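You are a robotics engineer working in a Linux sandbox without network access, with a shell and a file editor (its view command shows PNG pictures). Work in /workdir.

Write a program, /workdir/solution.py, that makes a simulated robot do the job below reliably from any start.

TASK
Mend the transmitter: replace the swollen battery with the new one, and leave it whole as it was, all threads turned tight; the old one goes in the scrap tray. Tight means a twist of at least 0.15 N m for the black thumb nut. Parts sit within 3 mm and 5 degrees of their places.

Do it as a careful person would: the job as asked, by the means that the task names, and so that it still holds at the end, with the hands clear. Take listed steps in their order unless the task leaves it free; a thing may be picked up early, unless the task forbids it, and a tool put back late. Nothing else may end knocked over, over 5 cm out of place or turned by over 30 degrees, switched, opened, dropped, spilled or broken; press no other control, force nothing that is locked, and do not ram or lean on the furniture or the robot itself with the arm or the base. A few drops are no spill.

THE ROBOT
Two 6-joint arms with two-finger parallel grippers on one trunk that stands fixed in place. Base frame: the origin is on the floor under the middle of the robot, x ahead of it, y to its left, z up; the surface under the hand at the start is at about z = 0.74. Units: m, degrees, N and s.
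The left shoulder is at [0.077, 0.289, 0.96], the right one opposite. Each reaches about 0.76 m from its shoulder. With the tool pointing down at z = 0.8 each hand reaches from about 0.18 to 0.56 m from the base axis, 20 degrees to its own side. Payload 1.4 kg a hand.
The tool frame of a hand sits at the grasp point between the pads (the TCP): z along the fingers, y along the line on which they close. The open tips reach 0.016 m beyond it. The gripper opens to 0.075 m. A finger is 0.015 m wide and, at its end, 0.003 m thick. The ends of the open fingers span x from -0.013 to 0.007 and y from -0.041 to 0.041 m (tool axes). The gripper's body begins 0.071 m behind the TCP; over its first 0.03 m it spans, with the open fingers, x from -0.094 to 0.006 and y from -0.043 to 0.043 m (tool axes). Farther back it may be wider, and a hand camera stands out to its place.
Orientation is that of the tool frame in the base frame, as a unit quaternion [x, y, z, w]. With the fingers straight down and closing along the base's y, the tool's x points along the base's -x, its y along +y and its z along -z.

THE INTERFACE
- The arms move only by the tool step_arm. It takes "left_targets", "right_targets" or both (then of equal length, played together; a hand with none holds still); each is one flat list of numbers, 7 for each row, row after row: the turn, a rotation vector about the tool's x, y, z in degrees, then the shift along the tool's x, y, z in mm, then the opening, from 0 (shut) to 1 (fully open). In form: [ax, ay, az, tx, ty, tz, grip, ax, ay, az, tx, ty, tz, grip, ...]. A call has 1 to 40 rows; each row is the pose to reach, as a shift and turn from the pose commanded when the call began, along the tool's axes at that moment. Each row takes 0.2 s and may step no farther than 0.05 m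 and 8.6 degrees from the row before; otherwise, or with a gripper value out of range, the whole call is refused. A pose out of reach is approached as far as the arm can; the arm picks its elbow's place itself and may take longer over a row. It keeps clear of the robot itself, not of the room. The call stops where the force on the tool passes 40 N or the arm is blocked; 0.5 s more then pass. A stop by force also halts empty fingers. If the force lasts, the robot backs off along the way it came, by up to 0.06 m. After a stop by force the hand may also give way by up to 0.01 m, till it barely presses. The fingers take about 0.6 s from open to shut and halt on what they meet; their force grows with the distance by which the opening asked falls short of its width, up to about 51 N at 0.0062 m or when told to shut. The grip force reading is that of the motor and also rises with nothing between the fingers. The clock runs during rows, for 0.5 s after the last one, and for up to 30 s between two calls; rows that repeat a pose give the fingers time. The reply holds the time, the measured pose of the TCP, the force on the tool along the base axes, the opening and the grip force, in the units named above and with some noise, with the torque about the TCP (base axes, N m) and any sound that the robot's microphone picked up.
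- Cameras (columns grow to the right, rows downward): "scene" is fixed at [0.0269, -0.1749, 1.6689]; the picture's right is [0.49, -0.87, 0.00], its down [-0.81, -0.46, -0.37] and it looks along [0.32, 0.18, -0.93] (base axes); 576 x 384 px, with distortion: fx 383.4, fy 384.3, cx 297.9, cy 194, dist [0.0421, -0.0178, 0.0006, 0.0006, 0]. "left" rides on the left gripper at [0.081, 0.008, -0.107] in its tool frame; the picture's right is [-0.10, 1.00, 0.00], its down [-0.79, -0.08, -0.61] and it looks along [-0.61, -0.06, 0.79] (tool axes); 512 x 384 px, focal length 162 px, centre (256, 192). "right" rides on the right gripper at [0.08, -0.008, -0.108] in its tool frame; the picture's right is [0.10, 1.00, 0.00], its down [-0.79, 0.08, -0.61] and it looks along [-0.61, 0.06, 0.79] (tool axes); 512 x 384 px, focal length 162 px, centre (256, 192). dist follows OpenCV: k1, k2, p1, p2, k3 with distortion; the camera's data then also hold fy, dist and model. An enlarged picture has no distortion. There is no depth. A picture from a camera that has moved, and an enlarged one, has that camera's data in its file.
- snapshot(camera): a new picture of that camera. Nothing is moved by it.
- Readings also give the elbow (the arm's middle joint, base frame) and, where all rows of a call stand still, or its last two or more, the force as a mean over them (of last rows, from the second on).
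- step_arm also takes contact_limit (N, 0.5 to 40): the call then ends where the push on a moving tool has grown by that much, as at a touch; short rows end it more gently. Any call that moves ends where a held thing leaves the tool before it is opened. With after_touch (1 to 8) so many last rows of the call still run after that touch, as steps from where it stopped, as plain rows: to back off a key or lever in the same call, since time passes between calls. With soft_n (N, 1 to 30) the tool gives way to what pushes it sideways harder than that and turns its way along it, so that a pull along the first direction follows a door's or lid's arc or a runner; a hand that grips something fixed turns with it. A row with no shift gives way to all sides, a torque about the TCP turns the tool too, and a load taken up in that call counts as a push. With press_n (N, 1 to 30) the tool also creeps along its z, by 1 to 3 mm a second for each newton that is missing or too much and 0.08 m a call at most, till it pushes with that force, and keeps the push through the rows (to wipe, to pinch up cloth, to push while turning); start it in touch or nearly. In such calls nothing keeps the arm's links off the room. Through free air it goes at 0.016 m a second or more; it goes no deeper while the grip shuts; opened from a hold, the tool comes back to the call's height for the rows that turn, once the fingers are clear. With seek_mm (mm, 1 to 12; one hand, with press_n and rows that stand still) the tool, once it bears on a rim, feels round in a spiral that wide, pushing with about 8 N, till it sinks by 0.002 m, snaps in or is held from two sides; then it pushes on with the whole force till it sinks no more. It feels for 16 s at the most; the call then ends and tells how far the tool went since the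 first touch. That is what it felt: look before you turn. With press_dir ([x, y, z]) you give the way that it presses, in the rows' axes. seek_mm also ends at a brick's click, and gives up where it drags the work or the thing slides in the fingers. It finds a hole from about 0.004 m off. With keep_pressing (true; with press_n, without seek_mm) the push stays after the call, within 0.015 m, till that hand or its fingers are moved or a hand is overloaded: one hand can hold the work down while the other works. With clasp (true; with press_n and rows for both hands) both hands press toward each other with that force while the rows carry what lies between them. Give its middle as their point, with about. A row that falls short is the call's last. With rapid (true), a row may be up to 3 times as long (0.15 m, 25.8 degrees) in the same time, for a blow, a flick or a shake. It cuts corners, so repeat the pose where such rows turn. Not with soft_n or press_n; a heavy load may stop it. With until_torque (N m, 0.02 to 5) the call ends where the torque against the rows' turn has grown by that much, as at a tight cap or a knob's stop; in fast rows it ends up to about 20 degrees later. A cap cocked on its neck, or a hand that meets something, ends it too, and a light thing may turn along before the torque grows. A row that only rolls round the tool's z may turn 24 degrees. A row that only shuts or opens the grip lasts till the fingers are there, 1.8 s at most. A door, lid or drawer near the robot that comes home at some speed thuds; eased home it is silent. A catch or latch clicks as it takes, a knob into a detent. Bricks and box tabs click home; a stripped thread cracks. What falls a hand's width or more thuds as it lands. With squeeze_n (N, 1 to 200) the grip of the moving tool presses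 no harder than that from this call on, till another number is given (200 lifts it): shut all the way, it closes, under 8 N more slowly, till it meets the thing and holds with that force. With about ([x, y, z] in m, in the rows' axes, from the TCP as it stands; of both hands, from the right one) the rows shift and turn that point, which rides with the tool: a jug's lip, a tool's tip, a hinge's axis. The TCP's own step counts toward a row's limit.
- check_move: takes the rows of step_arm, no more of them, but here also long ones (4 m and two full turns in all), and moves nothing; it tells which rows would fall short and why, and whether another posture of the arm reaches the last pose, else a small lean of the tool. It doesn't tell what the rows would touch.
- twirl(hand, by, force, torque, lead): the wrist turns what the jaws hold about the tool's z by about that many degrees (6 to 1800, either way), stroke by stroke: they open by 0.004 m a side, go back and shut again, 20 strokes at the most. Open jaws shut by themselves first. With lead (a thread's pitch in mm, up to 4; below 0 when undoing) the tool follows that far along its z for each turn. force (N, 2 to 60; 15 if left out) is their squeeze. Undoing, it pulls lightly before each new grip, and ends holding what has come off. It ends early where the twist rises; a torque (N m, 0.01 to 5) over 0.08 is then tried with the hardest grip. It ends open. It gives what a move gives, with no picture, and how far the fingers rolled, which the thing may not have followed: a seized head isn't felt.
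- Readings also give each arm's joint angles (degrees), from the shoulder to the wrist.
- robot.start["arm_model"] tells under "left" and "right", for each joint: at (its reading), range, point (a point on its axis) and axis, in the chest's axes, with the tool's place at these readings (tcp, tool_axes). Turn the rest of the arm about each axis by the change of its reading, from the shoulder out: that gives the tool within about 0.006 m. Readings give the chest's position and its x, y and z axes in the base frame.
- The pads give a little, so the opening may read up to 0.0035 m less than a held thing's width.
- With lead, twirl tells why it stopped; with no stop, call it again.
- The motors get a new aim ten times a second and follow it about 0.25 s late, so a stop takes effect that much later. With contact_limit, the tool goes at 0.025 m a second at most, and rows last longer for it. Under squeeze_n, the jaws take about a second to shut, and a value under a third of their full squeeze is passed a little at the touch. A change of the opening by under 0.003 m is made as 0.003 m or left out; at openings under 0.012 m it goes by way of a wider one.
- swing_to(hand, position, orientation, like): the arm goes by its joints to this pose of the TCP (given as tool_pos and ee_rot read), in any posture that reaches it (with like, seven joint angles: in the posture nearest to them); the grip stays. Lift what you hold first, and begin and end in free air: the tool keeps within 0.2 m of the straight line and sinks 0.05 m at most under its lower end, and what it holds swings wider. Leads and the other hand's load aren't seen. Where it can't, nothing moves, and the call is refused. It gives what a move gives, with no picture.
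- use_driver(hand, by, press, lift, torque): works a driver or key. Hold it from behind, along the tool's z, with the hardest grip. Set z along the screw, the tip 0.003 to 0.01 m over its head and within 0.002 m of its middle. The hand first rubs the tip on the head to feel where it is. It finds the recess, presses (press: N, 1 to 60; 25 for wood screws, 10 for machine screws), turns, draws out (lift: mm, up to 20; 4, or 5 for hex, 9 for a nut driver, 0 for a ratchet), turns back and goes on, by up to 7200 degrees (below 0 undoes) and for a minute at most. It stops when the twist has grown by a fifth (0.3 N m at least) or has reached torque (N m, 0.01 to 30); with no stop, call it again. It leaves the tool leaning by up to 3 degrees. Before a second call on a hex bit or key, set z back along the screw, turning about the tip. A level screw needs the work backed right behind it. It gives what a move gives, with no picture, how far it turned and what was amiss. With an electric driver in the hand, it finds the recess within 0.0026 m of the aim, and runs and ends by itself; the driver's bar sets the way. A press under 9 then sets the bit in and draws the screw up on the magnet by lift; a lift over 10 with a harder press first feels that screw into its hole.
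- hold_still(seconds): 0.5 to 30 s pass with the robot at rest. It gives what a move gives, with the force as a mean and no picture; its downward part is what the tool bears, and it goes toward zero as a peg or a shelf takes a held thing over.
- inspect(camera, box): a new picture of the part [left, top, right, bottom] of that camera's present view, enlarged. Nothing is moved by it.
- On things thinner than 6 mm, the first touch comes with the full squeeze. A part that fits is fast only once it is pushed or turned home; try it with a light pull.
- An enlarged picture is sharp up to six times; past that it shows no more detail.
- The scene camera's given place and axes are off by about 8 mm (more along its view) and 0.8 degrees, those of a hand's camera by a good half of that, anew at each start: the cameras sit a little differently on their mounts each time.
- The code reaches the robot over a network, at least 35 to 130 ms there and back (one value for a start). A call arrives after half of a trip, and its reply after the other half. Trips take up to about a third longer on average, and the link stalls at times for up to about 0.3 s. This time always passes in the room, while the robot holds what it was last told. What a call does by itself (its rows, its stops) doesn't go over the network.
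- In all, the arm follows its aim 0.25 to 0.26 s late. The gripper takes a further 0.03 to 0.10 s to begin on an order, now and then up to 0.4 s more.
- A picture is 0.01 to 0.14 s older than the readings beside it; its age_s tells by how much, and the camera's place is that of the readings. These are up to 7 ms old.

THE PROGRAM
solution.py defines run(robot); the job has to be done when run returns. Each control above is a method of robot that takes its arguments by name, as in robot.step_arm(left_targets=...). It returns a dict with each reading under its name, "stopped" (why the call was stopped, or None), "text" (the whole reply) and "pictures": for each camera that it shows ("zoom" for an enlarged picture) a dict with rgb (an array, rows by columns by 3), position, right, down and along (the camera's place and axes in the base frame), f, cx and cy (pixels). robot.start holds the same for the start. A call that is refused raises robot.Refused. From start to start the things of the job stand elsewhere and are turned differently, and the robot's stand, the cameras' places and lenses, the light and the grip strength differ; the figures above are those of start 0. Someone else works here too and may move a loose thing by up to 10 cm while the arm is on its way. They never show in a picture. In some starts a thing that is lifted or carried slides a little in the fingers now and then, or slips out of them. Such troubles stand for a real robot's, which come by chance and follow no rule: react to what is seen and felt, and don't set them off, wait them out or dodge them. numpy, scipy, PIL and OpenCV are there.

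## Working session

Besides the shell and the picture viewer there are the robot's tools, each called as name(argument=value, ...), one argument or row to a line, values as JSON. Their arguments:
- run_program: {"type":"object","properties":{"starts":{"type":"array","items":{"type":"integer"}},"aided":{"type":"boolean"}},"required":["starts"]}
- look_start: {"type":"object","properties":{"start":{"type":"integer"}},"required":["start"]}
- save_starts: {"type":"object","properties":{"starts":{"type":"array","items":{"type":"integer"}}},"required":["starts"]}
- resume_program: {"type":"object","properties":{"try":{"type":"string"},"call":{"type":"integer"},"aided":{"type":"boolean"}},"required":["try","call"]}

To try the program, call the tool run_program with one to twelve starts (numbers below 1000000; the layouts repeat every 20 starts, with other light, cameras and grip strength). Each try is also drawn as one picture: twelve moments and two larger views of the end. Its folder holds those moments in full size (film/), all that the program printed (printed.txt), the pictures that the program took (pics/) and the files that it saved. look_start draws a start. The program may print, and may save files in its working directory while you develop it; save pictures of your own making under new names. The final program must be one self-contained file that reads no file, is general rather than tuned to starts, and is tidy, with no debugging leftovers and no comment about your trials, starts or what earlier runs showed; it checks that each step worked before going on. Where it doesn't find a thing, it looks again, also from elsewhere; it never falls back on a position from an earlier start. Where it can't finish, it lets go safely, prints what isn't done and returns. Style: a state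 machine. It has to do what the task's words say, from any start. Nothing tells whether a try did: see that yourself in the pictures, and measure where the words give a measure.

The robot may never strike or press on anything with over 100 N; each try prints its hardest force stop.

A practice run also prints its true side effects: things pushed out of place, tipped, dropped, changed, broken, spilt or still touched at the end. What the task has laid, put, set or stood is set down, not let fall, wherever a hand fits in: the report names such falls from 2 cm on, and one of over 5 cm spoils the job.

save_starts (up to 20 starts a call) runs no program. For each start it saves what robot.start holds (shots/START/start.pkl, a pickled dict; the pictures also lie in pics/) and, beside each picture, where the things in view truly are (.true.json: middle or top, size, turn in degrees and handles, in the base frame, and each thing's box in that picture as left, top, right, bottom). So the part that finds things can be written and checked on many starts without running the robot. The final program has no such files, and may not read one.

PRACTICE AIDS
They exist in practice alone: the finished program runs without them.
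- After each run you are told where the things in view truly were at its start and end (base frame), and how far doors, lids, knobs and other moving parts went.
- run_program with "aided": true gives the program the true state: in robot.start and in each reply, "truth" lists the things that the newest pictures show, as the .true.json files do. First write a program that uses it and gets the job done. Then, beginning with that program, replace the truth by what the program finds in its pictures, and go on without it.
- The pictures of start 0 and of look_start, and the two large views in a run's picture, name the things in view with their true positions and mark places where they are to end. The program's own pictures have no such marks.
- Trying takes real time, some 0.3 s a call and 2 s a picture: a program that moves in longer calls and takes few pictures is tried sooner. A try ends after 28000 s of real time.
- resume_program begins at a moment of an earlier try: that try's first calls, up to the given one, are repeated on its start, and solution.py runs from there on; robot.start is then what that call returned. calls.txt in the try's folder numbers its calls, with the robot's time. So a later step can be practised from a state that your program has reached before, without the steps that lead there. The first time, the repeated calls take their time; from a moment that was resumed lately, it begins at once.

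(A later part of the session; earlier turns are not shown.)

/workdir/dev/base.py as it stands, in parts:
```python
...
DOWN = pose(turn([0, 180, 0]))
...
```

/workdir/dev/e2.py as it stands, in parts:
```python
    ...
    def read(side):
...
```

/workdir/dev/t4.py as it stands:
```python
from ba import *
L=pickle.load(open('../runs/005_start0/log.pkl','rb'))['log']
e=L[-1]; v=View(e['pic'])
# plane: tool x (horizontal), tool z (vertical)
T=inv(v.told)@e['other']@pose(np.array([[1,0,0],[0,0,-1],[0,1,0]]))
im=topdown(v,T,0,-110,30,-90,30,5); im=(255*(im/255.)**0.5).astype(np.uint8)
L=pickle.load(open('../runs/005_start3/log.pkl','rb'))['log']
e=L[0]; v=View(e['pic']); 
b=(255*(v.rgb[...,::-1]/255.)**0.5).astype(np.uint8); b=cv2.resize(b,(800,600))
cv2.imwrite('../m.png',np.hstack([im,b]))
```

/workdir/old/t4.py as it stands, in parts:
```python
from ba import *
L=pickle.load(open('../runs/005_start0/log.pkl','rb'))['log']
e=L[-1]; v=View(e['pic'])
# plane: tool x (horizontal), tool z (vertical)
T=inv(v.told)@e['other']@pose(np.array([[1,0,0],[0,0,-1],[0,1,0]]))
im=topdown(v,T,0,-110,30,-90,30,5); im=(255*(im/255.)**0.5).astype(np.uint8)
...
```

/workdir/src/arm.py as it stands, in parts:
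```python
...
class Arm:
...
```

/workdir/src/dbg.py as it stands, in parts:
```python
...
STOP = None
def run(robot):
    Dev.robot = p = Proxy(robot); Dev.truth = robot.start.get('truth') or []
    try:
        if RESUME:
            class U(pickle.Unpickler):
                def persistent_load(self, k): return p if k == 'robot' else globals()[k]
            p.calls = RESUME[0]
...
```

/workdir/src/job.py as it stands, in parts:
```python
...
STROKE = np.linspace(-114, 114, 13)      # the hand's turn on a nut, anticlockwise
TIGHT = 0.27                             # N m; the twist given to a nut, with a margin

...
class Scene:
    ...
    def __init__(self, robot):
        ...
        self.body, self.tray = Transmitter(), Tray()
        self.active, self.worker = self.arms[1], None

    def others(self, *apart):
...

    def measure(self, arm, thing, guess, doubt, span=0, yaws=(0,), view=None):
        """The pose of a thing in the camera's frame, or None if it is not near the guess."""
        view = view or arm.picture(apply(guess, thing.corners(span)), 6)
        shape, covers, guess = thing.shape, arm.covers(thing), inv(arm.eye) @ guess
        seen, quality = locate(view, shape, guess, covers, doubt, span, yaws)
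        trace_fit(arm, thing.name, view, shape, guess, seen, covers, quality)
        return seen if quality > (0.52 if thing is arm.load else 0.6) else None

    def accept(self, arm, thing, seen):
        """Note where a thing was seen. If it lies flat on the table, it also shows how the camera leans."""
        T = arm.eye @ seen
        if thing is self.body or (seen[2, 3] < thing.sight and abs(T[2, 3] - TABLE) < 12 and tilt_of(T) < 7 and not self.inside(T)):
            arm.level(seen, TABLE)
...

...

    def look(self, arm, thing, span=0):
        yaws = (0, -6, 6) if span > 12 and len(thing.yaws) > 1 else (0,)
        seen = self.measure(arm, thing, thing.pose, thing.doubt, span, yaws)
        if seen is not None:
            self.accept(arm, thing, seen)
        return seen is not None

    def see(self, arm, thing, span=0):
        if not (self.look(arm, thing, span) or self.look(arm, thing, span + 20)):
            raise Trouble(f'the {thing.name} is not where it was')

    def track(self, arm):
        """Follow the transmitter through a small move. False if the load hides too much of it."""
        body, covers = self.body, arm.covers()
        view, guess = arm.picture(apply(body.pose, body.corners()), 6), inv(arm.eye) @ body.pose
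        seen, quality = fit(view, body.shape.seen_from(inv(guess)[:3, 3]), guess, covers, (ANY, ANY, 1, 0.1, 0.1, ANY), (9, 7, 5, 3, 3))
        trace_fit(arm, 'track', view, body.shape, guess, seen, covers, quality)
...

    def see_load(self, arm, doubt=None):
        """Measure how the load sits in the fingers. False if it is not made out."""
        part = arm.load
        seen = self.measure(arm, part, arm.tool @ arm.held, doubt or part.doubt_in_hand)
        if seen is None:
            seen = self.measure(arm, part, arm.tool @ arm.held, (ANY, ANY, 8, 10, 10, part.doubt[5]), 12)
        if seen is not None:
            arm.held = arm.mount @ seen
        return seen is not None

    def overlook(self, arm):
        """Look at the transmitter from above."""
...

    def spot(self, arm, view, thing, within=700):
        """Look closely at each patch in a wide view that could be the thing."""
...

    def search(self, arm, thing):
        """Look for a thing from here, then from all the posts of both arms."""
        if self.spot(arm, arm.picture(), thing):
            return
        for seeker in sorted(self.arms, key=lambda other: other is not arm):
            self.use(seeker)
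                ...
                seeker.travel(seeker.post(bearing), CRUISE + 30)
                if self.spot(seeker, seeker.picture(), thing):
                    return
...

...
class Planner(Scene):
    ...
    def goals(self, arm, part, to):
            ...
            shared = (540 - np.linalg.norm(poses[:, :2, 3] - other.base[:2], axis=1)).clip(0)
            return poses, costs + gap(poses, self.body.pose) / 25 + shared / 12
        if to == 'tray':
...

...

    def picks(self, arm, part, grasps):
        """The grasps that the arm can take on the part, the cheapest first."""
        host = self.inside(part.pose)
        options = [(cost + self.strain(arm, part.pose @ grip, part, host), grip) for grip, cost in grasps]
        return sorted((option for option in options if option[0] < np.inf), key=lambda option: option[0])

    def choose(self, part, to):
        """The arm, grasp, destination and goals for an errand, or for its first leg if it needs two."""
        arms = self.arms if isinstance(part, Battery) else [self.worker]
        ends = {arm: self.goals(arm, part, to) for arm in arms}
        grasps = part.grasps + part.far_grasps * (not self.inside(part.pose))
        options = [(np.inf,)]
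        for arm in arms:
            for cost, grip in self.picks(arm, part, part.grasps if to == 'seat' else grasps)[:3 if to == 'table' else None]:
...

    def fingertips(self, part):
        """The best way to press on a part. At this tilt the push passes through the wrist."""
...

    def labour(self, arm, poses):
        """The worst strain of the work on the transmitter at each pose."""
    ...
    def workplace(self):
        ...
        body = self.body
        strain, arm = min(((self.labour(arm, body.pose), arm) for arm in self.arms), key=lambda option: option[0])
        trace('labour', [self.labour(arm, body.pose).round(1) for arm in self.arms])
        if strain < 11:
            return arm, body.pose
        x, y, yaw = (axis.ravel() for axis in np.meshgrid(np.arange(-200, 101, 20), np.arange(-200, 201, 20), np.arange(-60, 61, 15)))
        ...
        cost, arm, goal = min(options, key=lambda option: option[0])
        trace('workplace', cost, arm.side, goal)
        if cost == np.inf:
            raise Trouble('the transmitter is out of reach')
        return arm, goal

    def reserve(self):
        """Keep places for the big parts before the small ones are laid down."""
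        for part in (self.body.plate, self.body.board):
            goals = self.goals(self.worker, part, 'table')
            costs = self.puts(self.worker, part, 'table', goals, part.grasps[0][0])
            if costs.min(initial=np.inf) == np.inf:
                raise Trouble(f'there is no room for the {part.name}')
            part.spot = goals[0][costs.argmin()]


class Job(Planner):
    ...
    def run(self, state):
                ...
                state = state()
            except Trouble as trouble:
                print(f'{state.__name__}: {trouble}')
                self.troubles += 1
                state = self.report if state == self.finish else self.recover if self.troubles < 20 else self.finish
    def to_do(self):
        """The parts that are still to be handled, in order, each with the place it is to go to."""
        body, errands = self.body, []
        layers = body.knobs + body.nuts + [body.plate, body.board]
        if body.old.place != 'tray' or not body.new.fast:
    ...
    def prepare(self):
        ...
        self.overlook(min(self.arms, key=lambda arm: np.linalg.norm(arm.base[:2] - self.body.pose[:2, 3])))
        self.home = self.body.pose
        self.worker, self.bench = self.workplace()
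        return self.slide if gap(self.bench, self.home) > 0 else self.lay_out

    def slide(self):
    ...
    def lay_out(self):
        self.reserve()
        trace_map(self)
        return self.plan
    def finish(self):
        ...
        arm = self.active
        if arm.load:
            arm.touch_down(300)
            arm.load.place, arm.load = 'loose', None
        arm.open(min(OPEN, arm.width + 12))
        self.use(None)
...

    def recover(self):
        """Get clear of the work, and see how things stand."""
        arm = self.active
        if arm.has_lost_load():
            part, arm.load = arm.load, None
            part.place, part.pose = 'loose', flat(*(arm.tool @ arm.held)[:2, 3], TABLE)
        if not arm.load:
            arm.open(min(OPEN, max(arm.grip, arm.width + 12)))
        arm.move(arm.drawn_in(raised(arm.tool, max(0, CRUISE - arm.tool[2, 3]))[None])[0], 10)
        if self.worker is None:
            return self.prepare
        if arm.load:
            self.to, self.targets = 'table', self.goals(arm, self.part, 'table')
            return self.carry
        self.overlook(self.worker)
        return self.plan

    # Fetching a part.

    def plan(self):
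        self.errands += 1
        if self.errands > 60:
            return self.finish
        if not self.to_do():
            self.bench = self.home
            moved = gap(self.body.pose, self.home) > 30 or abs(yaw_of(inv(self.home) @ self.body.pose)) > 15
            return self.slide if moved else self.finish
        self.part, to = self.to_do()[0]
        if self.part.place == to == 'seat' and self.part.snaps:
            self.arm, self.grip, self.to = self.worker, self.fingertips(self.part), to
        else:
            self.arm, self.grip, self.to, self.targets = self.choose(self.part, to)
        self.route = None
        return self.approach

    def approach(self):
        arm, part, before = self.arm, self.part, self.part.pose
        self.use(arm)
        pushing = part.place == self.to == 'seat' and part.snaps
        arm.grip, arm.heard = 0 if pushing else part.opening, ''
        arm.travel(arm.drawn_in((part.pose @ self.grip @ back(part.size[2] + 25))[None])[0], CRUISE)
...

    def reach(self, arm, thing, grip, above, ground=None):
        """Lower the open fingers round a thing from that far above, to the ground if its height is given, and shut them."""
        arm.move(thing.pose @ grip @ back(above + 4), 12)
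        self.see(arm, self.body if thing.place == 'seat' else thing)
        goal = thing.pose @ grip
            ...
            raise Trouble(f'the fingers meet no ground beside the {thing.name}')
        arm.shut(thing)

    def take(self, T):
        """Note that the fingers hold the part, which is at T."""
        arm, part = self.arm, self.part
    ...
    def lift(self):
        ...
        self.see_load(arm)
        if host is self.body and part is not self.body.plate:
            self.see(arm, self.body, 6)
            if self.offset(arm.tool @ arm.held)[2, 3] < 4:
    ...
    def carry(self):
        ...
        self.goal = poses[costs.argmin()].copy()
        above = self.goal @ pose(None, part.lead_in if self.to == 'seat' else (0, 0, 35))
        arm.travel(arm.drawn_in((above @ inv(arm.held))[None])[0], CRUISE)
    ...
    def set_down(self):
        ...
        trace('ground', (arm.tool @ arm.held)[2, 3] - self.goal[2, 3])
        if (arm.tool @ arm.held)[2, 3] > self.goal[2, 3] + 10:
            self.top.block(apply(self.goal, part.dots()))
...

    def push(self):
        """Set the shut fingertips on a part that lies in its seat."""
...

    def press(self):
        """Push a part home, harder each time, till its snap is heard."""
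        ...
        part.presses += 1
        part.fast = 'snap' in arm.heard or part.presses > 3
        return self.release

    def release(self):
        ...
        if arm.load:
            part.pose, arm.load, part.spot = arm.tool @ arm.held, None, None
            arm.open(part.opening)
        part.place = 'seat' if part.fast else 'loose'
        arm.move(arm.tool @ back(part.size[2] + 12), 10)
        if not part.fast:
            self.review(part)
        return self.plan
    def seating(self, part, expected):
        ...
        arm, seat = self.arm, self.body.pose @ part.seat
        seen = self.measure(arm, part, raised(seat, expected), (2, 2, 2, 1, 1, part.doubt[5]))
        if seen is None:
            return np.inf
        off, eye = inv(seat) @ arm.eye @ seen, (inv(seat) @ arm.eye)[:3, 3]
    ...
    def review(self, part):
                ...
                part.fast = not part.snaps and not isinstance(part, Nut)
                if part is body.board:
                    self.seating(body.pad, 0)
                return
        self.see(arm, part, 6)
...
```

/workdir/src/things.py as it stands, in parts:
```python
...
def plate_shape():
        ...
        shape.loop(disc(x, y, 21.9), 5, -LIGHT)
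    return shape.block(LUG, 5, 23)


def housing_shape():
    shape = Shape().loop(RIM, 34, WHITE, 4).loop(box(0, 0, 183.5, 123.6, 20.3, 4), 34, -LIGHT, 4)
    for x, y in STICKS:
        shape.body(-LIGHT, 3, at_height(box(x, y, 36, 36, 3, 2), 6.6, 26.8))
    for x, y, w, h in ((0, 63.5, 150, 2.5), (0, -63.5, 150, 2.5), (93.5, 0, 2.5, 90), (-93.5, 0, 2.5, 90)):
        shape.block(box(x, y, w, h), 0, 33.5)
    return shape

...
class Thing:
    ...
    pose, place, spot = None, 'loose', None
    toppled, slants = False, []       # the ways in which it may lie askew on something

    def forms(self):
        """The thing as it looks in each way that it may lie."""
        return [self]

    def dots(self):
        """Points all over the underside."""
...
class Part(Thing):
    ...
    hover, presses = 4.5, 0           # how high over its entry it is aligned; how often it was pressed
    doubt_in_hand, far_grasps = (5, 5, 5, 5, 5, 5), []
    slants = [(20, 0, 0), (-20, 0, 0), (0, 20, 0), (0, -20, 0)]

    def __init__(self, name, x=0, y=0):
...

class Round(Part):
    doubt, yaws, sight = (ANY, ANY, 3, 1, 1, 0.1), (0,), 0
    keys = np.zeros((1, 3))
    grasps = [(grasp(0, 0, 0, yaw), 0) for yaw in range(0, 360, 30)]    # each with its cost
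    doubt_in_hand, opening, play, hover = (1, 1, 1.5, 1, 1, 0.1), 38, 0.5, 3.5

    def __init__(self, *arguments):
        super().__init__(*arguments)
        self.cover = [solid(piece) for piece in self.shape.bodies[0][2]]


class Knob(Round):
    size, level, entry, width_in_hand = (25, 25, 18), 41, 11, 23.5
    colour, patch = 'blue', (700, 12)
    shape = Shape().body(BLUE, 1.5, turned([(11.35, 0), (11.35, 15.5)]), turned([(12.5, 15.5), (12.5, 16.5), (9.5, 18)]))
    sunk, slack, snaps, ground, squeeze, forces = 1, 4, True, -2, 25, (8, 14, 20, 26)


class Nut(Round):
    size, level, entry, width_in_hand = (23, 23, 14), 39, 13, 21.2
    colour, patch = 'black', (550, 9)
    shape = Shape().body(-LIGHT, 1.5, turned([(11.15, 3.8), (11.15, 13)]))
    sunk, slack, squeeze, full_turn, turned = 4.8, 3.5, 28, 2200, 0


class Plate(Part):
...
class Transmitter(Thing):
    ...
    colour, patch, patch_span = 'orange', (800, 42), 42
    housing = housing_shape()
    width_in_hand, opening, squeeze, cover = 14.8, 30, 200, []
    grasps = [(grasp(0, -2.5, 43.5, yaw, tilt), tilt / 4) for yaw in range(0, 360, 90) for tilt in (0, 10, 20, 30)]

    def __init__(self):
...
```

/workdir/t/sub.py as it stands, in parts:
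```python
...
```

```bash
cd /workdir && python3 - <<'E'
exec(open('t/sub.py').read())
sub(T,"""    toppled, slants = False, []       # the ways in which it may lie askew on something

    def forms(self):
        \"\"\"The thing as it looks in each way that it may lie.\"\"\"
        return [self]

""","""    lie, lies = 0, (0,)               # by how much it is toppled, and may be
    righting = np.eye(4)              # its pose, over a level place, when it is let go there

    def lay(self, lie):
        self.lie = lie

""")
sub(T,"""    slants = [(20, 0, 0), (-20, 0, 0), (0, 20, 0), (0, -20, 0)]
""","""    slants = [(20, 0, 0), (-20, 0, 0), (0, 20, 0), (0, -20, 0)]    # how it may lie on the transmitter after a fall
""")
s=open(T).read()
a,b=s.index("class Round(Part):"),s.index("class Knob(Round):")
s=s[:a]+'''class Round(Part):
    keys, lies, slants, sight = np.zeros((1, 3)), (0, 90), [], 0
    doubt_in_hand, opening, play, hover = (1, 1, 1.5, 1, 1, 0.1), 38, 0.5, 3.5

    def __init__(self, *arguments):
        super().__init__(*arguments)
        self.lay(0)

    def lay(self, lie):
        """Take the form of the upright or the toppled part. Its frame stays level; it topples towards x."""
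        middle = self.width_in_hand / 2 if lie == 90 else self.size[2] / 2
        self.lie, self.shape = lie, Shape().add(self.upright, pose(turn([0, lie, 0]), (0, 0, middle)) @ flat(0, 0, -self.size[2] / 2))
        self.cover = [solid(piece) for piece in self.shape.bodies[0][2]]
        if lie:
            self.doubt, self.yaws = (ANY, ANY, 3, 1, 2, ANY), range(0, 360, 12)
            self.grasps = [(grasp((middle - 4) * np.tan(np.radians(-abs(tilt))), 0, 4, yaw, tilt), 0) for yaw, tilt in ((0, -30), (180, 42))]
            self.far_grasps = [(grasp(0, 0, 0, yaw), 25) for yaw in (0, 180)]
            self.righting = pose(turn([0, -72, 0]), (0, 0, 12)) @ flat(0, 0, -middle)
        else:
            self.doubt, self.yaws = (ANY, ANY, 3, 1, 1, 0.1), (0,)
            self.grasps, self.far_grasps = [(grasp(0, 0, 0, yaw), 0) for yaw in range(0, 360, 30)], []
            self.righting = np.eye(4)


'''+s[b:]
s=s.replace("    shape = Shape().body(BLUE, 1.5,","    upright = Shape().body(BLUE, 1.5,").replace("    shape = Shape().body(-LIGHT, 1.5, turned([(11.15, 3.8), (11.15, 13)]))","    upright = Shape().body(-LIGHT, 1.5, turned([(11.15, 3.8), (11.15, 13)]), turned([(6, 0), (6, 3.8)]))")
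s=s.replace("    doubt_in_hand, far_grasps = (5, 5, 5, 5, 5, 5), []\n","    doubt_in_hand = (5, 5, 5, 5, 5, 5)\n    grasps, far_grasps = [], []       # each with its cost; the latter serve only to bring it within reach\n")
open(T,'w').write(s)
sub(T,"""    housing = housing_shape()
""","""    housing = housing_shape()
    posts = [solid(at_height(box(x, y, 6, 6), 0, 52)) for x, y in STICKS + STUDS]
    posts += [solid(at_height(box(x, y, 36, 36), 0, 27)) for x, y in STICKS] + [solid(at_height(box(x, 102, 12, 76), 0, 26)) for x in (-40, 40)]
""")
sub(T,"""        return shape


class Top:""","""        return shape

    def clearance(self, points):
        \"\"\"How far a set of points keeps from the transmitter as it now is.\"\"\"
        solids = self.shape.solids + self.posts + [solid(at_height(RIM, 0, 39))] * (self.plate.place == 'seat')
        points = apply(inv(self.pose), points)
        return np.min([(points @ planes[:, :3].T + planes[:, 3]).max(-1) for planes in solids], 0).min(-1)


class Top:""")

# scene
s=open(J).read()
a,b=s.index("    def measure(self"),s.index("    def accept(self")
s=s[:a]+'''    def measure(self, arm, thing, guess, doubt, span=0, yaws=(0,), view=None):
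        """The pose of a thing near the guess, in the camera's frame, and how well it fits. Its twin does not count."""
        view = view or arm.picture(apply(guess, thing.corners(span)), 6)
        shape, covers, guess = thing.shape, arm.covers(thing), inv(arm.eye) @ guess
        seen, quality = locate(view, shape, guess, covers, doubt, span, yaws)
        trace_fit(arm, thing.name, view, shape, guess, seen, covers, quality)
        return seen, 0 if thing is not arm.load and self.twin_at(thing, arm.eye @ seen) else quality

    def twin_at(self, thing, T):
        return any(type(other) is type(thing) and other is not thing and gap(other.pose, T) < 15 for other in self.body.parts)

'''+s[b:]
a,b=s.index("    def look(self"),s.index("    def track(self")
s=s[:a]+'''    def look(self, arm, thing, span=0):
        """Measure a thing near where it was, and once more over a wider span if it fits poorly."""
        best = None, SURE
        for span in (span, span + 25):
            if best[1] < 0.75:
                yaws = (0, -6, 6) if span > 12 and len(thing.yaws) > 1 else (0,)
                best = max(best, self.measure(arm, thing, thing.pose, thing.doubt, span, yaws), key=lambda found: found[1])
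        if best[0] is not None:
            self.accept(arm, thing, best[0])
        return best[0] is not None

    def see(self, arm, thing, span=0):
        if not self.look(arm, thing, span):
            raise Trouble(f'the {thing.name} is not where it was')

'''+s[b:]
a,b=s.index("    def see_load(self"),s.index("    def overlook(self")
s=s[:a]+'''    def see_load(self, arm, doubt=None):
        """Measure how the load sits in the fingers, where it may have slid. False if it is not made out."""
        part = arm.load
        for doubt, span in ((doubt or part.doubt_in_hand, 0), ((ANY, ANY, 8, 10, 10, part.doubt[5]), 12)):
            seen, quality = self.measure(arm, part, arm.tool @ arm.held, doubt, span)
            if quality > 0.52:
                arm.held = arm.mount @ seen
                return True
        return False

'''+s[b:]
a,b=s.index("    def spot(self"),s.index("    def search(self")
s=s[:a]+'''    def make_out(self, arm, thing, place, span):
        """Fit a thing, however it may lie, to an enlarged picture of a place."""
        eye, height = arm.eye, thing.patch[1]
        view = arm.picture(place + at_height(disc(0, 0, span + 0.45 * max(thing.size)), -height, 10), 4)
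        low, high = (flat(*(place + (eye[:3, 3] - place) * rise / (eye[2, 3] - place[2]) - (0, 0, height))) for rise in (0, 28))
        guesses, steepest = [low], 12
        if isinstance(thing, Part) and self.inside(high) and span < 100:
            guesses, steepest = [low, high] + [high @ pose(turn(slant)) for slant in thing.slants], 45
        best = SURE, None, thing.lie
        for lie, guess in itertools.product(thing.lies, guesses):
            if best[0] < 0.85:
                thing.lay(lie)
                seen, quality = self.measure(arm, thing, guess, (ANY, ANY, 15, *thing.doubt[3:]), span, thing.yaws, view)
                if quality - lie / 1000 > best[0] and tilt_of(eye @ seen) < steepest and abs((eye @ seen - guess)[2, 3]) < 55:
                    best = quality - lie / 1000, seen, lie
        thing.lay(best[2])
        if best[1] is not None:
            self.accept(arm, thing, best[1])
        return best[1] is not None

    def spot(self, arm, view, thing, within=700):
        """Look closely at each patch in a wide view that could be the thing."""
        eye, (area, height), places = arm.eye, thing.patch, []
        for ray, size in view.blobs(thing.colour):
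            way = eye[:3, :3] @ ray
            depth = (TABLE + height - eye[2, 3]) / min(way[2], -1e-3)
            place = eye[:3, 3] + depth * way
            if (depth * np.linalg.norm(way) < within and 0.3 < size * depth ** 2 / abs(way[2]) / area < 3
                    and self.top.bears(place) and not self.twin_at(thing, pose(None, place))):
                places.append(place)
        places.sort(key=lambda place: np.linalg.norm(place - (eye if thing.pose is None else thing.pose)[:3, 3]))
        return any(self.make_out(arm, thing, place, thing.patch_span) for place in places[:4])

    def seek(self, arm, thing):
        """Look for a thing by its colour, then by its outline round where it was."""
        view = arm.picture()
        if self.spot(arm, view, thing):
            return True
        if thing.pose is None:
            return False
        place = np.append(thing.pose[:2, 3], TABLE + thing.patch[1])
        return view.shows(apply(inv(arm.eye), place[None]))[0] and any(self.make_out(arm, thing, place, span) for span in (45, 110))

'''+s[b:]
s=s.replace("        if self.spot(arm, arm.picture(), thing):\n            return\n","        if self.seek(arm, thing):\n            return\n").replace("if self.spot(seeker, seeker.picture(), thing):","if self.seek(seeker, thing):")
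s=s.replace("TIGHT = 0.27 ","SURE = 0.6                               # the share of a thing's edges that must fit\nTIGHT = 0.27 ")
# planner
s=s.replace("return poses, costs + gap(poses, self.body.pose) / 25 + shared / 12","return poses @ part.righting, costs + gap(poses, self.body.pose) / 25 + shared / 12")
a,b=s.index("    def picks(self"),s.index("    def choose(self")
s=s[:a]+'''    def picks(self, arm, part, grasps):
        """The grasps that the arm can take on the part, the cheapest first. One that has failed costs more."""
        grips, costs = map(np.array, zip(*grasps))
        tools = part.pose @ grips
        costs = costs + self.strain(arm, tools, part, self.body, self.inside(part.pose))
        if part.place == 'loose' and part is not self.body:
            room = self.body.clearance(apply(raised(tools, 14), hand_points(part.opening)))
            costs += np.where(room > -3, 6 * (9 - room).clip(0), np.inf)
        for failed in self.failed:
            costs += 8 * (np.abs(tools - failed) < (0.3, 0.3, 0.3, 25)).all((1, 2))
        return [(costs[k], grips[k]) for k in costs.argsort() if costs[k] < np.inf]

'''+s[b:]
s=s.replace("part.far_grasps * (not self.inside(part.pose))","part.far_grasps * (part.place == 'loose')")
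a,b=s.index("    def fingertips(self"),s.index("    def labour(self")
s=s[:a]+s[b:]
s=s.replace('''        strain, arm = min(((self.labour(arm, body.pose), arm) for arm in self.arms), key=lambda option: option[0])
''','''        strains = [(min(self.labour(arm, body.pose), 1000) + 8 * (self.worker not in (arm, None)), arm) for arm in self.arms]
        strain, arm = min(strains, key=lambda option: option[0])
''').replace("        if strain < 11:\n","        if strain < 11 or not all(nut.fast for nut in body.nuts):\n")
s=s.replace('''        trace('workplace', cost, arm.side, goal)
        if cost == np.inf:
            raise Trouble('the transmitter is out of reach')
''','''        trace('workplace', cost, arm.side, goal)
''')
s=s.replace('''        for part in (self.body.plate, self.body.board):
            goals = self.goals(self.worker, part, 'table')
            costs = self.puts(self.worker, part, 'table', goals, part.grasps[0][0])
            if costs.min(initial=np.inf) == np.inf:
                raise Trouble(f'there is no room for the {part.name}')
            part.spot = goals[0][costs.argmin()]
''','''        for part in (self.body.plate, self.body.board):
            goals = self.goals(self.worker, part, 'table')
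            costs = self.puts(self.worker, part, 'table', goals, part.grasps[0][0])
            if part.place == 'seat' and costs.min(initial=np.inf) < np.inf:
                part.spot = goals[0][costs.argmin()]
''')
s=s.replace("        self.active, self.worker = self.arms[1], None\n","        self.active, self.worker, self.failed = self.arms[1], None, []\n")
# job
s=s.replace('''            except Trouble as trouble:
                print(f'{state.__name__}: {trouble}')
''','''            except Exception as trouble:
                print(f'{state.__name__}: {trouble}')
                trace_error(trouble)
''')
s=s.replace('''        body, errands = self.body, []
        layers''','''        body, errands = self.body, [(part, 'table') for part in self.body.parts if part.lie]
        layers''')
s=s.replace('''        self.home = self.body.pose
        self.worker, self.bench = self.workplace()
        return self.slide if gap(self.bench, self.home) > 0 else self.lay_out
''','''        return self.arrange

    def arrange(self):
        """Choose the arm for the work. If the transmitter has to be moved for it, note where it belongs."""
        self.body.plate.spot = self.body.board.spot = None
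        self.worker, self.bench = self.workplace()
        if self.bench is self.body.pose:
            return self.lay_out
        if self.home is None:
            self.home = self.body.pose
        return self.slide
''')
s=s.replace('''        self.reserve()
        trace_map''','''        self.bench = self.body.pose
        self.reserve()
        trace_map''')
a,b=s.index("    def recover(self"),s.index("    def reach(self")
s=s[:a]+'''    def recover(self):
        """Get clear of the work, and see how things stand."""
        arm, part, lost = self.active, self.part, self.active.has_lost_load()
        if lost:
            part.place, part.pose, arm.load = 'loose', flat(*(arm.tool @ arm.held)[:2, 3], TABLE), None
        if not arm.load:
            arm.open(min(OPEN, max(arm.grip, arm.width + 12, 50 * lost)))
        arm.move(arm.drawn_in(raised(arm.tool, max(0, CRUISE - arm.tool[2, 3]))[None])[0], 10)
        if self.worker is None:
            return self.prepare
        if arm.load:
            self.to, self.targets = 'table', self.goals(arm, part, 'table')
            return self.carry
        if lost:
            self.search(arm, part)
        else:
            self.overlook(self.worker)
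        return self.plan

    # Fetching a part.

    def plan(self):
        self.errands += 1
        if self.errands > 60 or (not self.to_do() and self.home is None):
            return self.finish
        if not self.to_do():
            self.bench = self.home
            moved = gap(self.body.pose, self.home) > 30 or abs(yaw_of(inv(self.home) @ self.body.pose)) > 15
            return self.slide if moved else self.finish
        if gap(self.body.pose, self.bench) > 45:
            return self.arrange
        self.part, to = self.to_do()[0]
        self.arm, self.grip, self.to, self.targets = self.choose(self.part, to)
        self.route = None
        return self.approach

    def approach(self):
        arm, part, before = self.arm, self.part, self.part.pose
        self.use(arm)
        arm.grip = part.opening
        arm.travel(arm.drawn_in((part.pose @ self.grip @ back(part.size[2] + 25))[None])[0], CRUISE)
        thing = self.body if part.place == 'seat' else part
        if not self.look(arm, thing, 30):
            self.search(arm, thing)
            return self.plan
        if gap(before, part.pose) > 25 or arm.spare(part.pose @ self.grip) < 4:
            return self.plan
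        if part.place == 'seat' and isinstance(part, Nut):
            arm.move(part.pose @ self.grip @ back(5), 10)
            return self.screw if self.to == 'seat' else self.unscrew
        if part.place == 'seat' and part.snaps:
            return self.regrip if self.to == 'seat' else self.pry if part.fast else self.pick
        return self.pick

'''+s[b:]
s=s.replace('''        """Lower the open fingers round a thing from that far above, to the ground if its height is given, and shut them."""
''','''        """Lower the open fingers round a thing from that far above, to the ground if its height is given, and shut them."""
        self.failed.append(thing.pose @ grip)
''').replace('''        arm.shut(thing)

    def take''','''        arm.shut(thing)
        self.failed.pop()

    def take''')
s=s.replace("if host is self.body and part is not self.body.plate:\n            self.see(arm, self.body, 6)","if host is self.body and part.snaps:\n            self.see(arm, self.body, 6)")
s=s.replace("above = self.goal @ pose(None, part.lead_in if self.to == 'seat' else (0, 0, 35))","above = self.goal @ pose(None, part.lead_in) if self.to == 'seat' else raised(self.goal, 35)")
s=s.replace("if (arm.tool @ arm.held)[2, 3] > self.goal[2, 3] + 10:","if (arm.tool @ arm.held)[2, 3] > self.goal[2, 3] + (15 if self.to == 'tray' else 10):")
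a,b=s.index("    def push(self"),s.index("    def press(self")
s=s[:a]+'''    def regrip(self):
        """Take hold anew of a part that lies in its seat but has not snapped."""
        self.reach(self.arm, self.part, raised(self.grip, 3), self.part.size[2])
        self.take(self.part.pose)
        return self.press

'''+s[b:]
s=s.replace('''        part.fast = 'snap' in arm.heard or part.presses > 3
''','''        part.fast = 'snap' in arm.heard or part.presses > 3
        self.failed += [arm.tool] * (not part.fast)
''')
s=s.replace('''        if arm.load:
            part.pose, arm.load, part.spot = arm.tool @ arm.held, None, None
            arm.open(part.opening)
''','''        part.pose, arm.load, part.spot = arm.tool @ arm.held, None, None
        if part.lie and tilt_of(part.pose) > 45:
            part.pose = flat(*(part.pose @ inv(part.righting))[:3, 3])
            part.lay(part.lie - 90)
        arm.open(part.opening)
''')
s=s.replace('''        seen = self.measure(arm, part, raised(seat, expected), (2, 2, 2, 1, 1, part.doubt[5]))
        if seen is None:
''','''        seen, quality = self.measure(arm, part, raised(seat, expected), (2, 2, 2, 1, 1, part.doubt[5]), 3)
        if quality < SURE:
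''')
s=s.replace('''                if part is body.board:
                    self.seating(body.pad, 0)
''','''                if part is body.board and body.pad.fast and self.seating(body.pad, 0) > body.pad.slack:
                    body.pad.place, body.pad.fast = 'loose', False
''')
s+='''

def run(robot):
    job = Job(robot)
    job.run(job.prepare)
'''
open(J,'w').write(s)
open(D,'a').write('''def trace_error(e):
    if not isinstance(e, Trouble): print(traceback.format_exc())
''')
E
grep -n "twin_at\|other.pose" src/job.py
```

```text
47:        return seen, 0 if thing is not arm.load and self.twin_at(thing, arm.eye @ seen) else quality
49:    def twin_at(self, thing, T):
50:        return any(type(other) is type(thing) and other is not thing and gap(other.pose, T) < 15 for other in self.body.parts)
143:                    and self.top.bears(place) and not self.twin_at(thing, pose(None, place))):
215:        taken = [(other, other.pose) for other in self.others(thing)]
```

```bash
cd /workdir && cat > x/inject.py <<'E'
import random
class Inj:
    p_drop = 0.3; p_move = 0.3; rng = None; drops = 0; most = 99
def _rng(arm):
    if Inj.rng is None: Inj.rng = random.Random(str(arm.robot.start['text']) + str(arm.robot.calls))
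    return Inj.rng
_travel, _play, _approach = Arm.travel, Arm.play, Job.approach
def travel(self, goal, height):
    self.drop = self.load is not None and Inj.drops < Inj.most and not self.load.lie and _rng(self).random() < (Inj.p_drop.get(self.load.name, 0) if isinstance(Inj.p_drop, dict) else Inj.p_drop)
    _travel(self, goal, height)
def play(self, aims, **options):
    if getattr(self, 'drop', False):
        self.drop = False; Inj.drops += 1
        k = _rng(self).randrange(0, max(1, len(aims) - 2)); aims = aims[:k + 3]
        trace('INJECT drop', self.load.name, k)
        self.send(aims, [0] * k + [self.width + 6] * (len(aims) - k))
        self.send([self.aim] * 4, [0] * 4)
        self.picture(); trace_truth(self.load.name.split()[-1], '-')
        raise Trouble(f'the {self.load.name} has left the fingers')
    _play(self, aims, **options)
def approach(self):
    part, r = self.part, _rng(self.arm)
    if part.place == 'loose' and not part.lie and not self.inside(part.pose) and not getattr(part, 'shifted', 0) and r.random() < Inj.p_move:
        for _ in range(30):
            T = pose(None, turn([0, 0, r.uniform(0, 360)])[:, 0] * r.uniform(60, 100)) @ part.pose @ flat(0, 0, 0, r.uniform(-30, 30) * (len(part.yaws) > 1))
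            if self.strain(self.arm, T @ self.grip, part) < np.inf and self.crowding(part, T) < np.inf:
                trace('INJECT move', part.name, part.pose, T); part.pose = T; part.shifted = 1
                break
    return _approach(self)
Arm.travel, Arm.play, Job.approach = travel, play, approach
STOP = lambda job, name: job.troubles >= 4 + Inj.drops or job.errands > 50
E
cat > x/knobs.py <<'E'
Inj.p_drop = 0.55; Inj.most = 3; Inj.p_move = 0.5; PAD = 2500
def to_do(self):
    K = self.body.knobs
    if all(k.place == 'loose' and not k.lie and not self.inside(k.pose) for k in K): self.back = True
    e = [(k, 'table') for k in K if k.lie]
    if not getattr(self, 'back', False): return e + [(k, 'table') for k in K if k.place == 'seat' or self.inside(k.pose)]
    return e + [(k, 'seat') for k in K if not k.fast]
Job.to_do = to_do
E
./build.sh x/inject.py x/knobs.py && python3 - <<'E'
exec(open('/workdir/t/base.py').read())
b=Transmitter(); k=b.knobs[0]; k.lay(90); print([fmt(k.righting@g) for g,c in k.grasps], fmt(k.righting)); b.pose=flat(300,0,740)
print(b.clearance(apply(np.array([flat(300,0,800)@DOWN,flat(300,0,900)@DOWN]),hand_points(38))))
E
cat t/t4.py | head -30
```

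```text
['[-4.7 0.0 17.2 y180.0 t42.0]', '[-2.8 -0.0 16.8 y-0.0 t30.0]'] [11.2 0.0 8.4 y0.0 t72.0]
[ 5. 80.]
# offline planning on the true layouts
from base import *
class R:
    Refused=KeyError; calls=0
def make(k):
    r=R(); r.start=pickle.load(open(f'/workdir/shots/{k}/start.pkl','rb')); j=Job(r)
    j.accept=None; b=j.body; b.pose=true_pose(k,'white face plate')
    for p in b.parts: p.pose=b.pose@p.seat
    b.new.pose=true_pose(k,'new battery'); j.tray.pose=true_pose(k,'scrap tray')
    C=Top.CELLS; near=min(200,j.tray.pose[0,3]-85)
    top=((C[...,0]>near)&(C[...,0]<850)&(C[...,1]>-500)&(C[...,1]<700)).astype(np.uint8)
    L=true_pose(k,'leaflet'); tall=np.zeros_like(top)
    if L is not None: P=np.abs(apply(inv(L),C)); tall=((P[...,0]<210)&(P[...,1]<97)).astype(np.uint8)
    j.top.to_edge,j.top.to_tall=(10*cv2.distanceTransform(f,cv2.DIST_L2,5).clip(0,90) for f in (top,1-tall))
    return j
ims=[]
for k in (map(int,sys.argv[1:]) if len(sys.argv)>1 else range(20)):
    j=make(k); b=j.body; print('----',k); t=time.time()
    try:
        j.worker,b.pose=j.workplace()
        for p in b.parts:
            if p.place=='seat': p.pose=b.pose@p.seat
        j.reserve()
        import contextlib
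        for p in b.knobs+b.nuts+[b.plate,b.board]:
            with contextlib.redirect_stdout(io.StringIO()): a,g,to,goals=j.choose(p,'table')
            p.pose=p.spot if p.spot is not None else goals[0][j.puts(a,p,to,goals,g).argmin()]; p.place='loose'; p.spot=None
        for p,to in ((b.old,'tray'),(b.new,'seat')):
            for leg in range(3):
                a,g,t2,goals=j.choose(p,to); p.pose=goals[0][j.puts(a,p,t2,goals,g).argmin()]; p.place='loose' if t2=='table' else t2
```

```bash
cd /workdir/t && time OMP_NUM_THREADS=1 python3 t4.py 2>&1 | cut -c1-110 | grep -v labour | sed -E 's/ +/ /g; s/ 0 plan//' | awk '/----/{printf "\n%s", $0; next}{printf " |%s", $0}' | sed -E 's/\[[^]]*\]//g; s/ battery//g' | cut -c1-200
```

```text
---- 0 | swollen tray 12.12 right  tray | new seat 35.82 right  table | relay  | new seat 14.55 left  seat | cpu 2.6
---- 1 | swollen tray 24.68 left  tray | new seat 23.27 left  seat | cpu 1.4
---- 2 | swollen tray 29.88 left  table | relay  | swollen tray 8.98 right  tray | new seat 19.14 left  seat | cpu 1.9
---- 3 | 0 workplace 28.97 left  | swollen tray 14.76 left  tray | new seat 62.59 right  table | relay  | new seat 12.74 left  seat | cpu 1.8
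---- 4 | swollen tray 31.00 left  table | relay  | swollen tray 8.14 right  tray | new seat 43.44 right  table | relay  | new seat 15.90 left  seat | cpu 2.5
---- 5 | swollen tray 10.84 left  tray | new seat 45.57 right  table | relay  | new seat 15.71 left  seat | cpu 1.8
---- 6 | 0 workplace 31.08 left  | swollen tray 28.79 left  table | relay  | swollen tray 8.47 right  tray | new seat 42.31 right  table | relay  | new seat 13.66 left  seat | cpu 2.2
---- 7 | swollen tray 19.12 left  tray | new seat 32.86 left  table | relay  | new seat 12.27 left  seat | cpu 1.5
---- 8 | swollen tray 10.31 left  tray | new seat 39.68 right  table | relay  | new seat 17.47 left  seat | cpu 1.3
---- 9 | 0 workplace 34.44 left  | swollen tray 16.31 left  tray | new seat 14.97 left  seat | cpu 1.4
---- 10 | 0 workplace 31.12 left  | swollen tray 12.60 right  tray | new seat 40.77 right  table | relay  | new seat 13.89 left  seat | cpu 2.2
---- 11 | swollen tray 24.56 left  tray | new seat 19.30 left  seat | cpu 1.0
---- 12 | swollen tray 15.00 left  tray | new seat 34.22 right  table | relay  | new seat 12.40 left  seat | cpu 1.8
---- 13 | swollen tray 8.99 left  tray | new seat 22.62 left  seat | cpu 1.2
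---- 14 | swollen tray 12.43 left  tray | new seat 57.36 right  table | relay  | new seat 14.80 left  seat | cpu 1.4
---- 15 | swollen tray 10.72 right  tray | new seat 35.84 right  seat | cpu 1.3
---- 16 | 0 workplace 33.37 left  | swollen tray 16.18 right  tray | new seat 33.71 left  seat | cpu 2.3
---- 17 | swollen tray 13.12 left  tray | new seat 18.52 left  seat | cpu 0.8
---- 18 | swollen tray 11.64 left  tray | new seat 22.07 left  seat | cpu 0.9
---- 19 | 0 workplace 46.95 left  | swollen tray 17.42 right  tray | new seat 25.09 right  seat | cpu 1.6
real	0m33.842s
user	0m32.836s
sys	0m0.917s
```

run_program(
  starts=[0,6,8,13,14,1,3,15],
  aided=true,
)

```text
start 0: the program ran to its end; ended at 1447 s after 694 calls; force stops 0; side effects: none; picture: runs/028_start0/film.png
truly, at the start (base frame, m): transmitter housing middle [0.392, 0.073, 0.766], turned -52.0 degrees; screen board middle [0.362, 0.05, 0.774], turned -52.0 degrees; orange key pad middle [0.337, 0.03, 0.776], turned -52.0 degrees; white face plate middle [0.362, 0.05, 0.785], turned -52.0 degrees; new battery middle [0.463, -0.201, 0.749], turned 60.0 degrees; black thumb nut middle [0.293, 0.074, 0.786], turned -52.0 degrees; black thumb nut middle [0.369, -0.024, 0.786], turned -52.0 degrees; blue stick knob middle [0.339, 0.105, 0.79], turned -52.0 degrees; blue stick knob middle [0.411, 0.014, 0.79], turned -52.0 degrees; scrap top [0.285, -0.22, 0.744], turned -90.0 degrees; scrap tray middle [0.285, -0.22, 0.754], turned -90.0 degrees; leaflet middle [0.682, 0.009, 0.873], turned -95.0 degrees
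truly, at the end (base frame, m): transmitter housing middle [0.392, 0.073, 0.766], turned -52.0 degrees; screen board middle [0.363, 0.051, 0.774], turned -52.0 degrees; orange key pad middle [0.338, 0.031, 0.776], turned -52.0 degrees; white face plate middle [0.362, 0.05, 0.785], turned -52.0 degrees; new battery middle [0.463, -0.201, 0.749], turned 60.0 degrees; black thumb nut middle [0.292, 0.074, 0.786], turned -52.0 degrees; black thumb nut middle [0.369, -0.023, 0.786], turned -52.0 degrees; blue stick knob middle [0.339, 0.106, 0.79], turned -21.0 degrees; blue stick knob middle [0.384, 0.152, 0.749], turned -48.0 degrees; scrap top [0.285, -0.22, 0.744], turned -90.0 degrees; scrap tray middle [0.285, -0.22, 0.754], turned -90.0 degrees; leaflet middle [0.682, 0.009, 0.873], turned -95.0 degrees

start 6: the program ran to its end; ended at 130 s after 104 calls; force stops 0; side effects: rc knob is still touched; picture: runs/028_start6/film.png
truly, at the start (base frame, m): transmitter housing middle [0.53, 0.115, 0.766], turned -121.0 degrees; screen board middle [0.498, 0.134, 0.774], turned -121.0 degrees; orange key pad middle [0.471, 0.15, 0.776], turned -121.0 degrees; white face plate middle [0.498, 0.134, 0.785], turned -121.0 degrees; new battery middle [0.557, -0.089, 0.749], turned -59.0 degrees; black thumb nut middle [0.495, 0.208, 0.786], turned -121.0 degrees; black thumb nut middle [0.432, 0.101, 0.786], turned -121.0 degrees; blue stick knob middle [0.542, 0.176, 0.79], turned -121.0 degrees; blue stick knob middle [0.482, 0.076, 0.79], turned -121.0 degrees; scrap top [0.435, -0.22, 0.744], turned -90.0 degrees; scrap tray middle [0.435, -0.22, 0.754], turned -90.0 degrees
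truly, at the end (base frame, m): transmitter housing middle [0.448, 0.149, 0.766], turned -105.0 degrees; screen board middle [0.412, 0.159, 0.774], turned -105.0 degrees; orange key pad middle [0.381, 0.167, 0.776], turned -105.0 degrees; white face plate middle [0.412, 0.159, 0.785], turned -105.0 degrees; new battery middle [0.557, -0.089, 0.749], turned -59.0 degrees; black thumb nut middle [0.39, 0.229, 0.786], turned -105.0 degrees; black thumb nut middle [0.357, 0.109, 0.786], turned -105.0 degrees; blue stick knob middle [0.392, 0.355, 0.749], turned -74.0 degrees; blue stick knob middle [0.393, 0.113, 0.839], turned -118.0 degrees; scrap top [0.435, -0.22, 0.744], turned -90.0 degrees; scrap tray middle [0.435, -0.22, 0.754], turned -90.0 degrees; leaflet middle [0.822, 0.005, 0.873], turned -90.0 degrees

start 8: the program ran to its end; ended at 518 s after 734 calls; force stops 0; side effects: none; picture: runs/028_start8/film.png
truly, at the start (base frame, m): transmitter housing middle [0.453, 0.177, 0.766], turned -84.0 degrees; screen board middle [0.416, 0.173, 0.774], turned -84.0 degrees; orange key pad middle [0.384, 0.17, 0.776], turned -84.0 degrees; white face plate middle [0.416, 0.173, 0.785], turned -84.0 degrees; new battery middle [0.454, -0.202, 0.749], turned 85.0 degrees; black thumb nut middle [0.37, 0.23, 0.786], turned -84.0 degrees; black thumb nut middle [0.383, 0.107, 0.786], turned -84.0 degrees; blue stick knob middle [0.426, 0.232, 0.79], turned -84.0 degrees; blue stick knob middle [0.438, 0.117, 0.79], turned -84.0 degrees; scrap top [0.37, -0.061, 0.744], turned -73.0 degrees; scrap tray middle [0.37, -0.061, 0.754], turned -73.0 degrees; leaflet middle [0.721, 0.185, 0.873], turned -94.0 degrees
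truly, at the end (base frame, m):

start 13: the program ran to its end; ended at 196 s after 207 calls; force stops 0; side effects: none; picture: runs/028_start13/film.png
truly, at the start (base frame, m): transmitter housing middle [0.368, 0.163, 0.766], turned -96.0 degrees; screen board middle [0.33, 0.167, 0.774], turned -96.0 degrees; orange key pad middle [0.299, 0.171, 0.776], turned -96.0 degrees; white face plate middle [0.33, 0.167, 0.785], turned -96.0 degrees; new battery middle [0.48, -0.013, 0.749], turned -156.0 degrees; black thumb nut middle [0.297, 0.233, 0.786], turned -96.0 degrees; black thumb nut middle [0.284, 0.11, 0.786], turned -96.0 degrees; blue stick knob middle [0.352, 0.223, 0.79], turned -96.0 degrees; blue stick knob middle [0.34, 0.108, 0.79], turned -96.0 degrees; scrap top [0.268, -0.049, 0.744], turned -91.0 degrees; scrap tray middle [0.268, -0.049, 0.754], turned -91.0 degrees; leaflet middle [0.688, -0.045, 0.873], turned -82.0 degrees
truly, at the end (base frame, m): transmitter housing middle [0.368, 0.163, 0.766], turned -96.0 degrees; screen board middle [0.331, 0.167, 0.774], turned -96.0 degrees; orange key pad middle [0.299, 0.171, 0.776], turned -96.0 degrees; white face plate middle [0.331, 0.167, 0.785], turned -96.0 degrees; new battery middle [0.48, -0.013, 0.749], turned -156.0 degrees; black thumb nut middle [0.297, 0.233, 0.786], turned -96.0 degrees; black thumb nut middle [0.284, 0.11, 0.786], turned -96.0 degrees; blue stick knob middle [0.353, 0.223, 0.79], turned -93.0 degrees; blue stick knob middle [0.341, 0.108, 0.79], turned -118.0 degrees; scrap top [0.268, -0.049, 0.744], turned -91.0 degrees; scrap tray middle [0.268, -0.049, 0.754], turned -91.0 degrees

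start 14: the program ran to its end; ended at 212 s after 215 calls; force stops 0; side effects: none; picture: runs/028_start14/film.png
truly, at the start (base frame, m): transmitter housing middle [0.512, 0.282, 0.766], turned -137.0 degrees; screen board middle [0.486, 0.31, 0.774], turned -137.0 degrees; orange key pad middle [0.465, 0.333, 0.776], turned -137.0 degrees; white face plate middle [0.486, 0.31, 0.785], turned -137.0 degrees; new battery middle [0.651, 0.025, 0.749], turned 104.0 degrees; black thumb nut middle [0.504, 0.381, 0.786], turned -137.0 degrees; black thumb nut middle [0.414, 0.296, 0.786], turned -137.0 degrees; blue stick knob middle [0.54, 0.338, 0.79], turned -137.0 degrees; blue stick knob middle [0.455, 0.258, 0.79], turned -137.0 degrees; scrap top [0.447, -0.002, 0.744], turned 110.0 degrees; scrap tray middle [0.447, -0.002, 0.754], turned 110.0 degrees
truly, at the end (base frame, m): transmitter housing middle [0.512, 0.282, 0.766], turned -137.0 degrees; screen board middle [0.487, 0.309, 0.774], turned -137.0 degrees; orange key pad middle [0.465, 0.332, 0.776], turned -137.0 degrees; white face plate middle [0.487, 0.309, 0.785], turned -137.0 degrees; new battery middle [0.651, 0.025, 0.749], turned 104.0 degrees; black thumb nut middle [0.504, 0.381, 0.786], turned -137.0 degrees; black thumb nut middle [0.414, 0.296, 0.786], turned -137.0 degrees; blue stick knob middle [0.54, 0.338, 0.79], turned -45.0 degrees; blue stick knob middle [0.455, 0.258, 0.79], turned -137.0 degrees; scrap top [0.447, -0.002, 0.744], turned 110.0 degrees

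start 1: the program ran to its end; ended at 204 s after 146 calls; force stops 0; side effects: none; picture: runs/028_start1/film.png
truly, at the start (base frame, m): transmitter housing middle [0.367, 0.253, 0.766], turned -129.0 degrees; screen board middle [0.338, 0.276, 0.774], turned -129.0 degrees; orange key pad middle [0.313, 0.296, 0.776], turned -129.0 degrees; white face plate middle [0.338, 0.276, 0.785], turned -129.0 degrees; new battery middle [0.474, -0.048, 0.749], turned 171.0 degrees; black thumb nut middle [0.346, 0.35, 0.786], turned -129.0 degrees; black thumb nut middle [0.268, 0.253, 0.786], turned -129.0 degrees; blue stick knob middle [0.387, 0.311, 0.79], turned -129.0 degrees; blue stick knob middle [0.314, 0.221, 0.79], turned -129.0 degrees; scrap top [0.335, -0.22, 0.744], turned -90.0 degrees; scrap tray middle [0.335, -0.22, 0.754], turned -90.0 degrees
truly, at the end (base frame, m): transmitter housing middle [0.367, 0.253, 0.766], turned -129.0 degrees; screen board middle [0.338, 0.276, 0.774], turned -129.0 degrees; orange key pad middle [0.313, 0.296, 0.776], turned -129.0 degrees; white face plate middle [0.338, 0.276, 0.785], turned -129.0 degrees; new battery middle [0.474, -0.048, 0.749], turned 171.0 degrees; black thumb nut middle [0.346, 0.349, 0.786], turned -129.0 degrees; black thumb nut middle [0.268, 0.253, 0.786], turned -129.0 degrees; blue stick knob middle [0.281, 0.36, 0.749], turned 69.0 degrees; blue stick knob middle [0.268, 0.445, 0.749], turned -75.0 degrees; scrap top [0.335, -0.22, 0.744], turned -90.0 degrees; scrap tray middle [0.335, -0.22, 0.754], turned -90.0 degrees

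start 3: the program ran to its end; ended at 131 s after 115 calls; force stops 0; side effects: none; picture: runs/028_start3/film.png
truly, at the start (base frame, m): transmitter housing middle [0.325, 0.171, 0.766], turned -134.0 degrees; screen board middle [0.298, 0.197, 0.774], turned -134.0 degrees; orange key pad middle [0.275, 0.219, 0.776], turned -134.0 degrees; white face plate middle [0.298, 0.197, 0.785], turned -134.0 degrees; new battery middle [0.597, -0.078, 0.749], turned -121.0 degrees; black thumb nut middle [0.313, 0.27, 0.786], turned -134.0 degrees; black thumb nut middle [0.226, 0.181, 0.786], turned -134.0 degrees; blue stick knob middle [0.35, 0.228, 0.79], turned -134.0 degrees; blue stick knob middle [0.269, 0.144, 0.79], turned -134.0 degrees; scrap top [0.285, -0.17, 0.744], turned -90.0 degrees; scrap tray middle [0.285, -0.17, 0.754], turned -90.0 degrees; leaflet middle [0.63, 0.213, 0.873], turned -85.0 degrees
truly, at the end (base frame, m): transmitter housing middle [0.369, 0.161, 0.766], turned -163.0 degrees; screen board middle [0.359, 0.197, 0.774], turned -163.0 degrees; orange key pad middle [0.35, 0.228, 0.776], turned -163.0 degrees; white face plate middle [0.359, 0.197, 0.785], turned -163.0 degrees; new battery middle [0.597, -0.078, 0.749], turned -121.0 degrees; black thumb nut middle [0.407, 0.253, 0.786], turned -163.0 degrees; black thumb nut middle [0.288, 0.218, 0.786], turned -163.0 degrees; blue stick knob middle [0.428, 0.239, 0.788], turned 161.0 degrees; blue stick knob middle [0.338, 0.465, 0.749], turned -80.0 degrees; scrap top [0.285, -0.17, 0.744], turned -90.0 degrees; leaflet middle [0.63, 0.213, 0.873], turned -85.0 degrees; scrap tray middle [0.285, -0.17, 0.754], turned -90.0 degrees

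start 15: the program ran to its end; ended at 222 s after 226 calls; force stops 0; side effects: none; picture: runs/028_start15/film.png
truly, at the start (base frame, m): transmitter housing middle [0.39, 0.045, 0.766], turned -87.0 degrees; screen board middle [0.353, 0.043, 0.774], turned -87.0 degrees; orange key pad middle [0.321, 0.041, 0.776], turned -87.0 degrees; white face plate middle [0.353, 0.043, 0.785], turned -87.0 degrees; new battery middle [0.632, -0.226, 0.749], turned -125.0 degrees; black thumb nut middle [0.31, 0.103, 0.786], turned -87.0 degrees; black thumb nut middle [0.316, -0.021, 0.786], turned -87.0 degrees; blue stick knob middle [0.366, 0.102, 0.79], turned -87.0 degrees; blue stick knob middle [0.372, -0.014, 0.79], turned -87.0 degrees; scrap top [0.335, -0.27, 0.744], turned -90.0 degrees; scrap tray middle [0.335, -0.27, 0.754], turned -90.0 degrees; leaflet middle [0.652, 0.127, 0.873], turned -84.0 degrees
truly, at the end (base frame, m): transmitter housing middle [0.39, 0.045, 0.766], turned -87.0 degrees; screen board middle [0.353, 0.043, 0.774], turned -87.0 degrees; orange key pad middle [0.321, 0.042, 0.776], turned -87.0 degrees; white face plate middle [0.353, 0.043, 0.785], turned -87.0 degrees; new battery middle [0.632, -0.226, 0.749], turned -125.0 degrees; black thumb nut middle [0.31, 0.103, 0.786], turned -87.0 degrees; black thumb nut middle [0.316, -0.021, 0.786], turned -87.0 degrees; blue stick knob middle [0.366, 0.102, 0.79], turned -117.0 degrees; blue stick knob middle [0.372, -0.014, 0.79], turned -72.0 degrees; scrap top [0.335, -0.27, 0.744], turned -90.0 degrees; scrap tray middle [0.335, -0.27, 0.754], turned -90.0 degrees
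```

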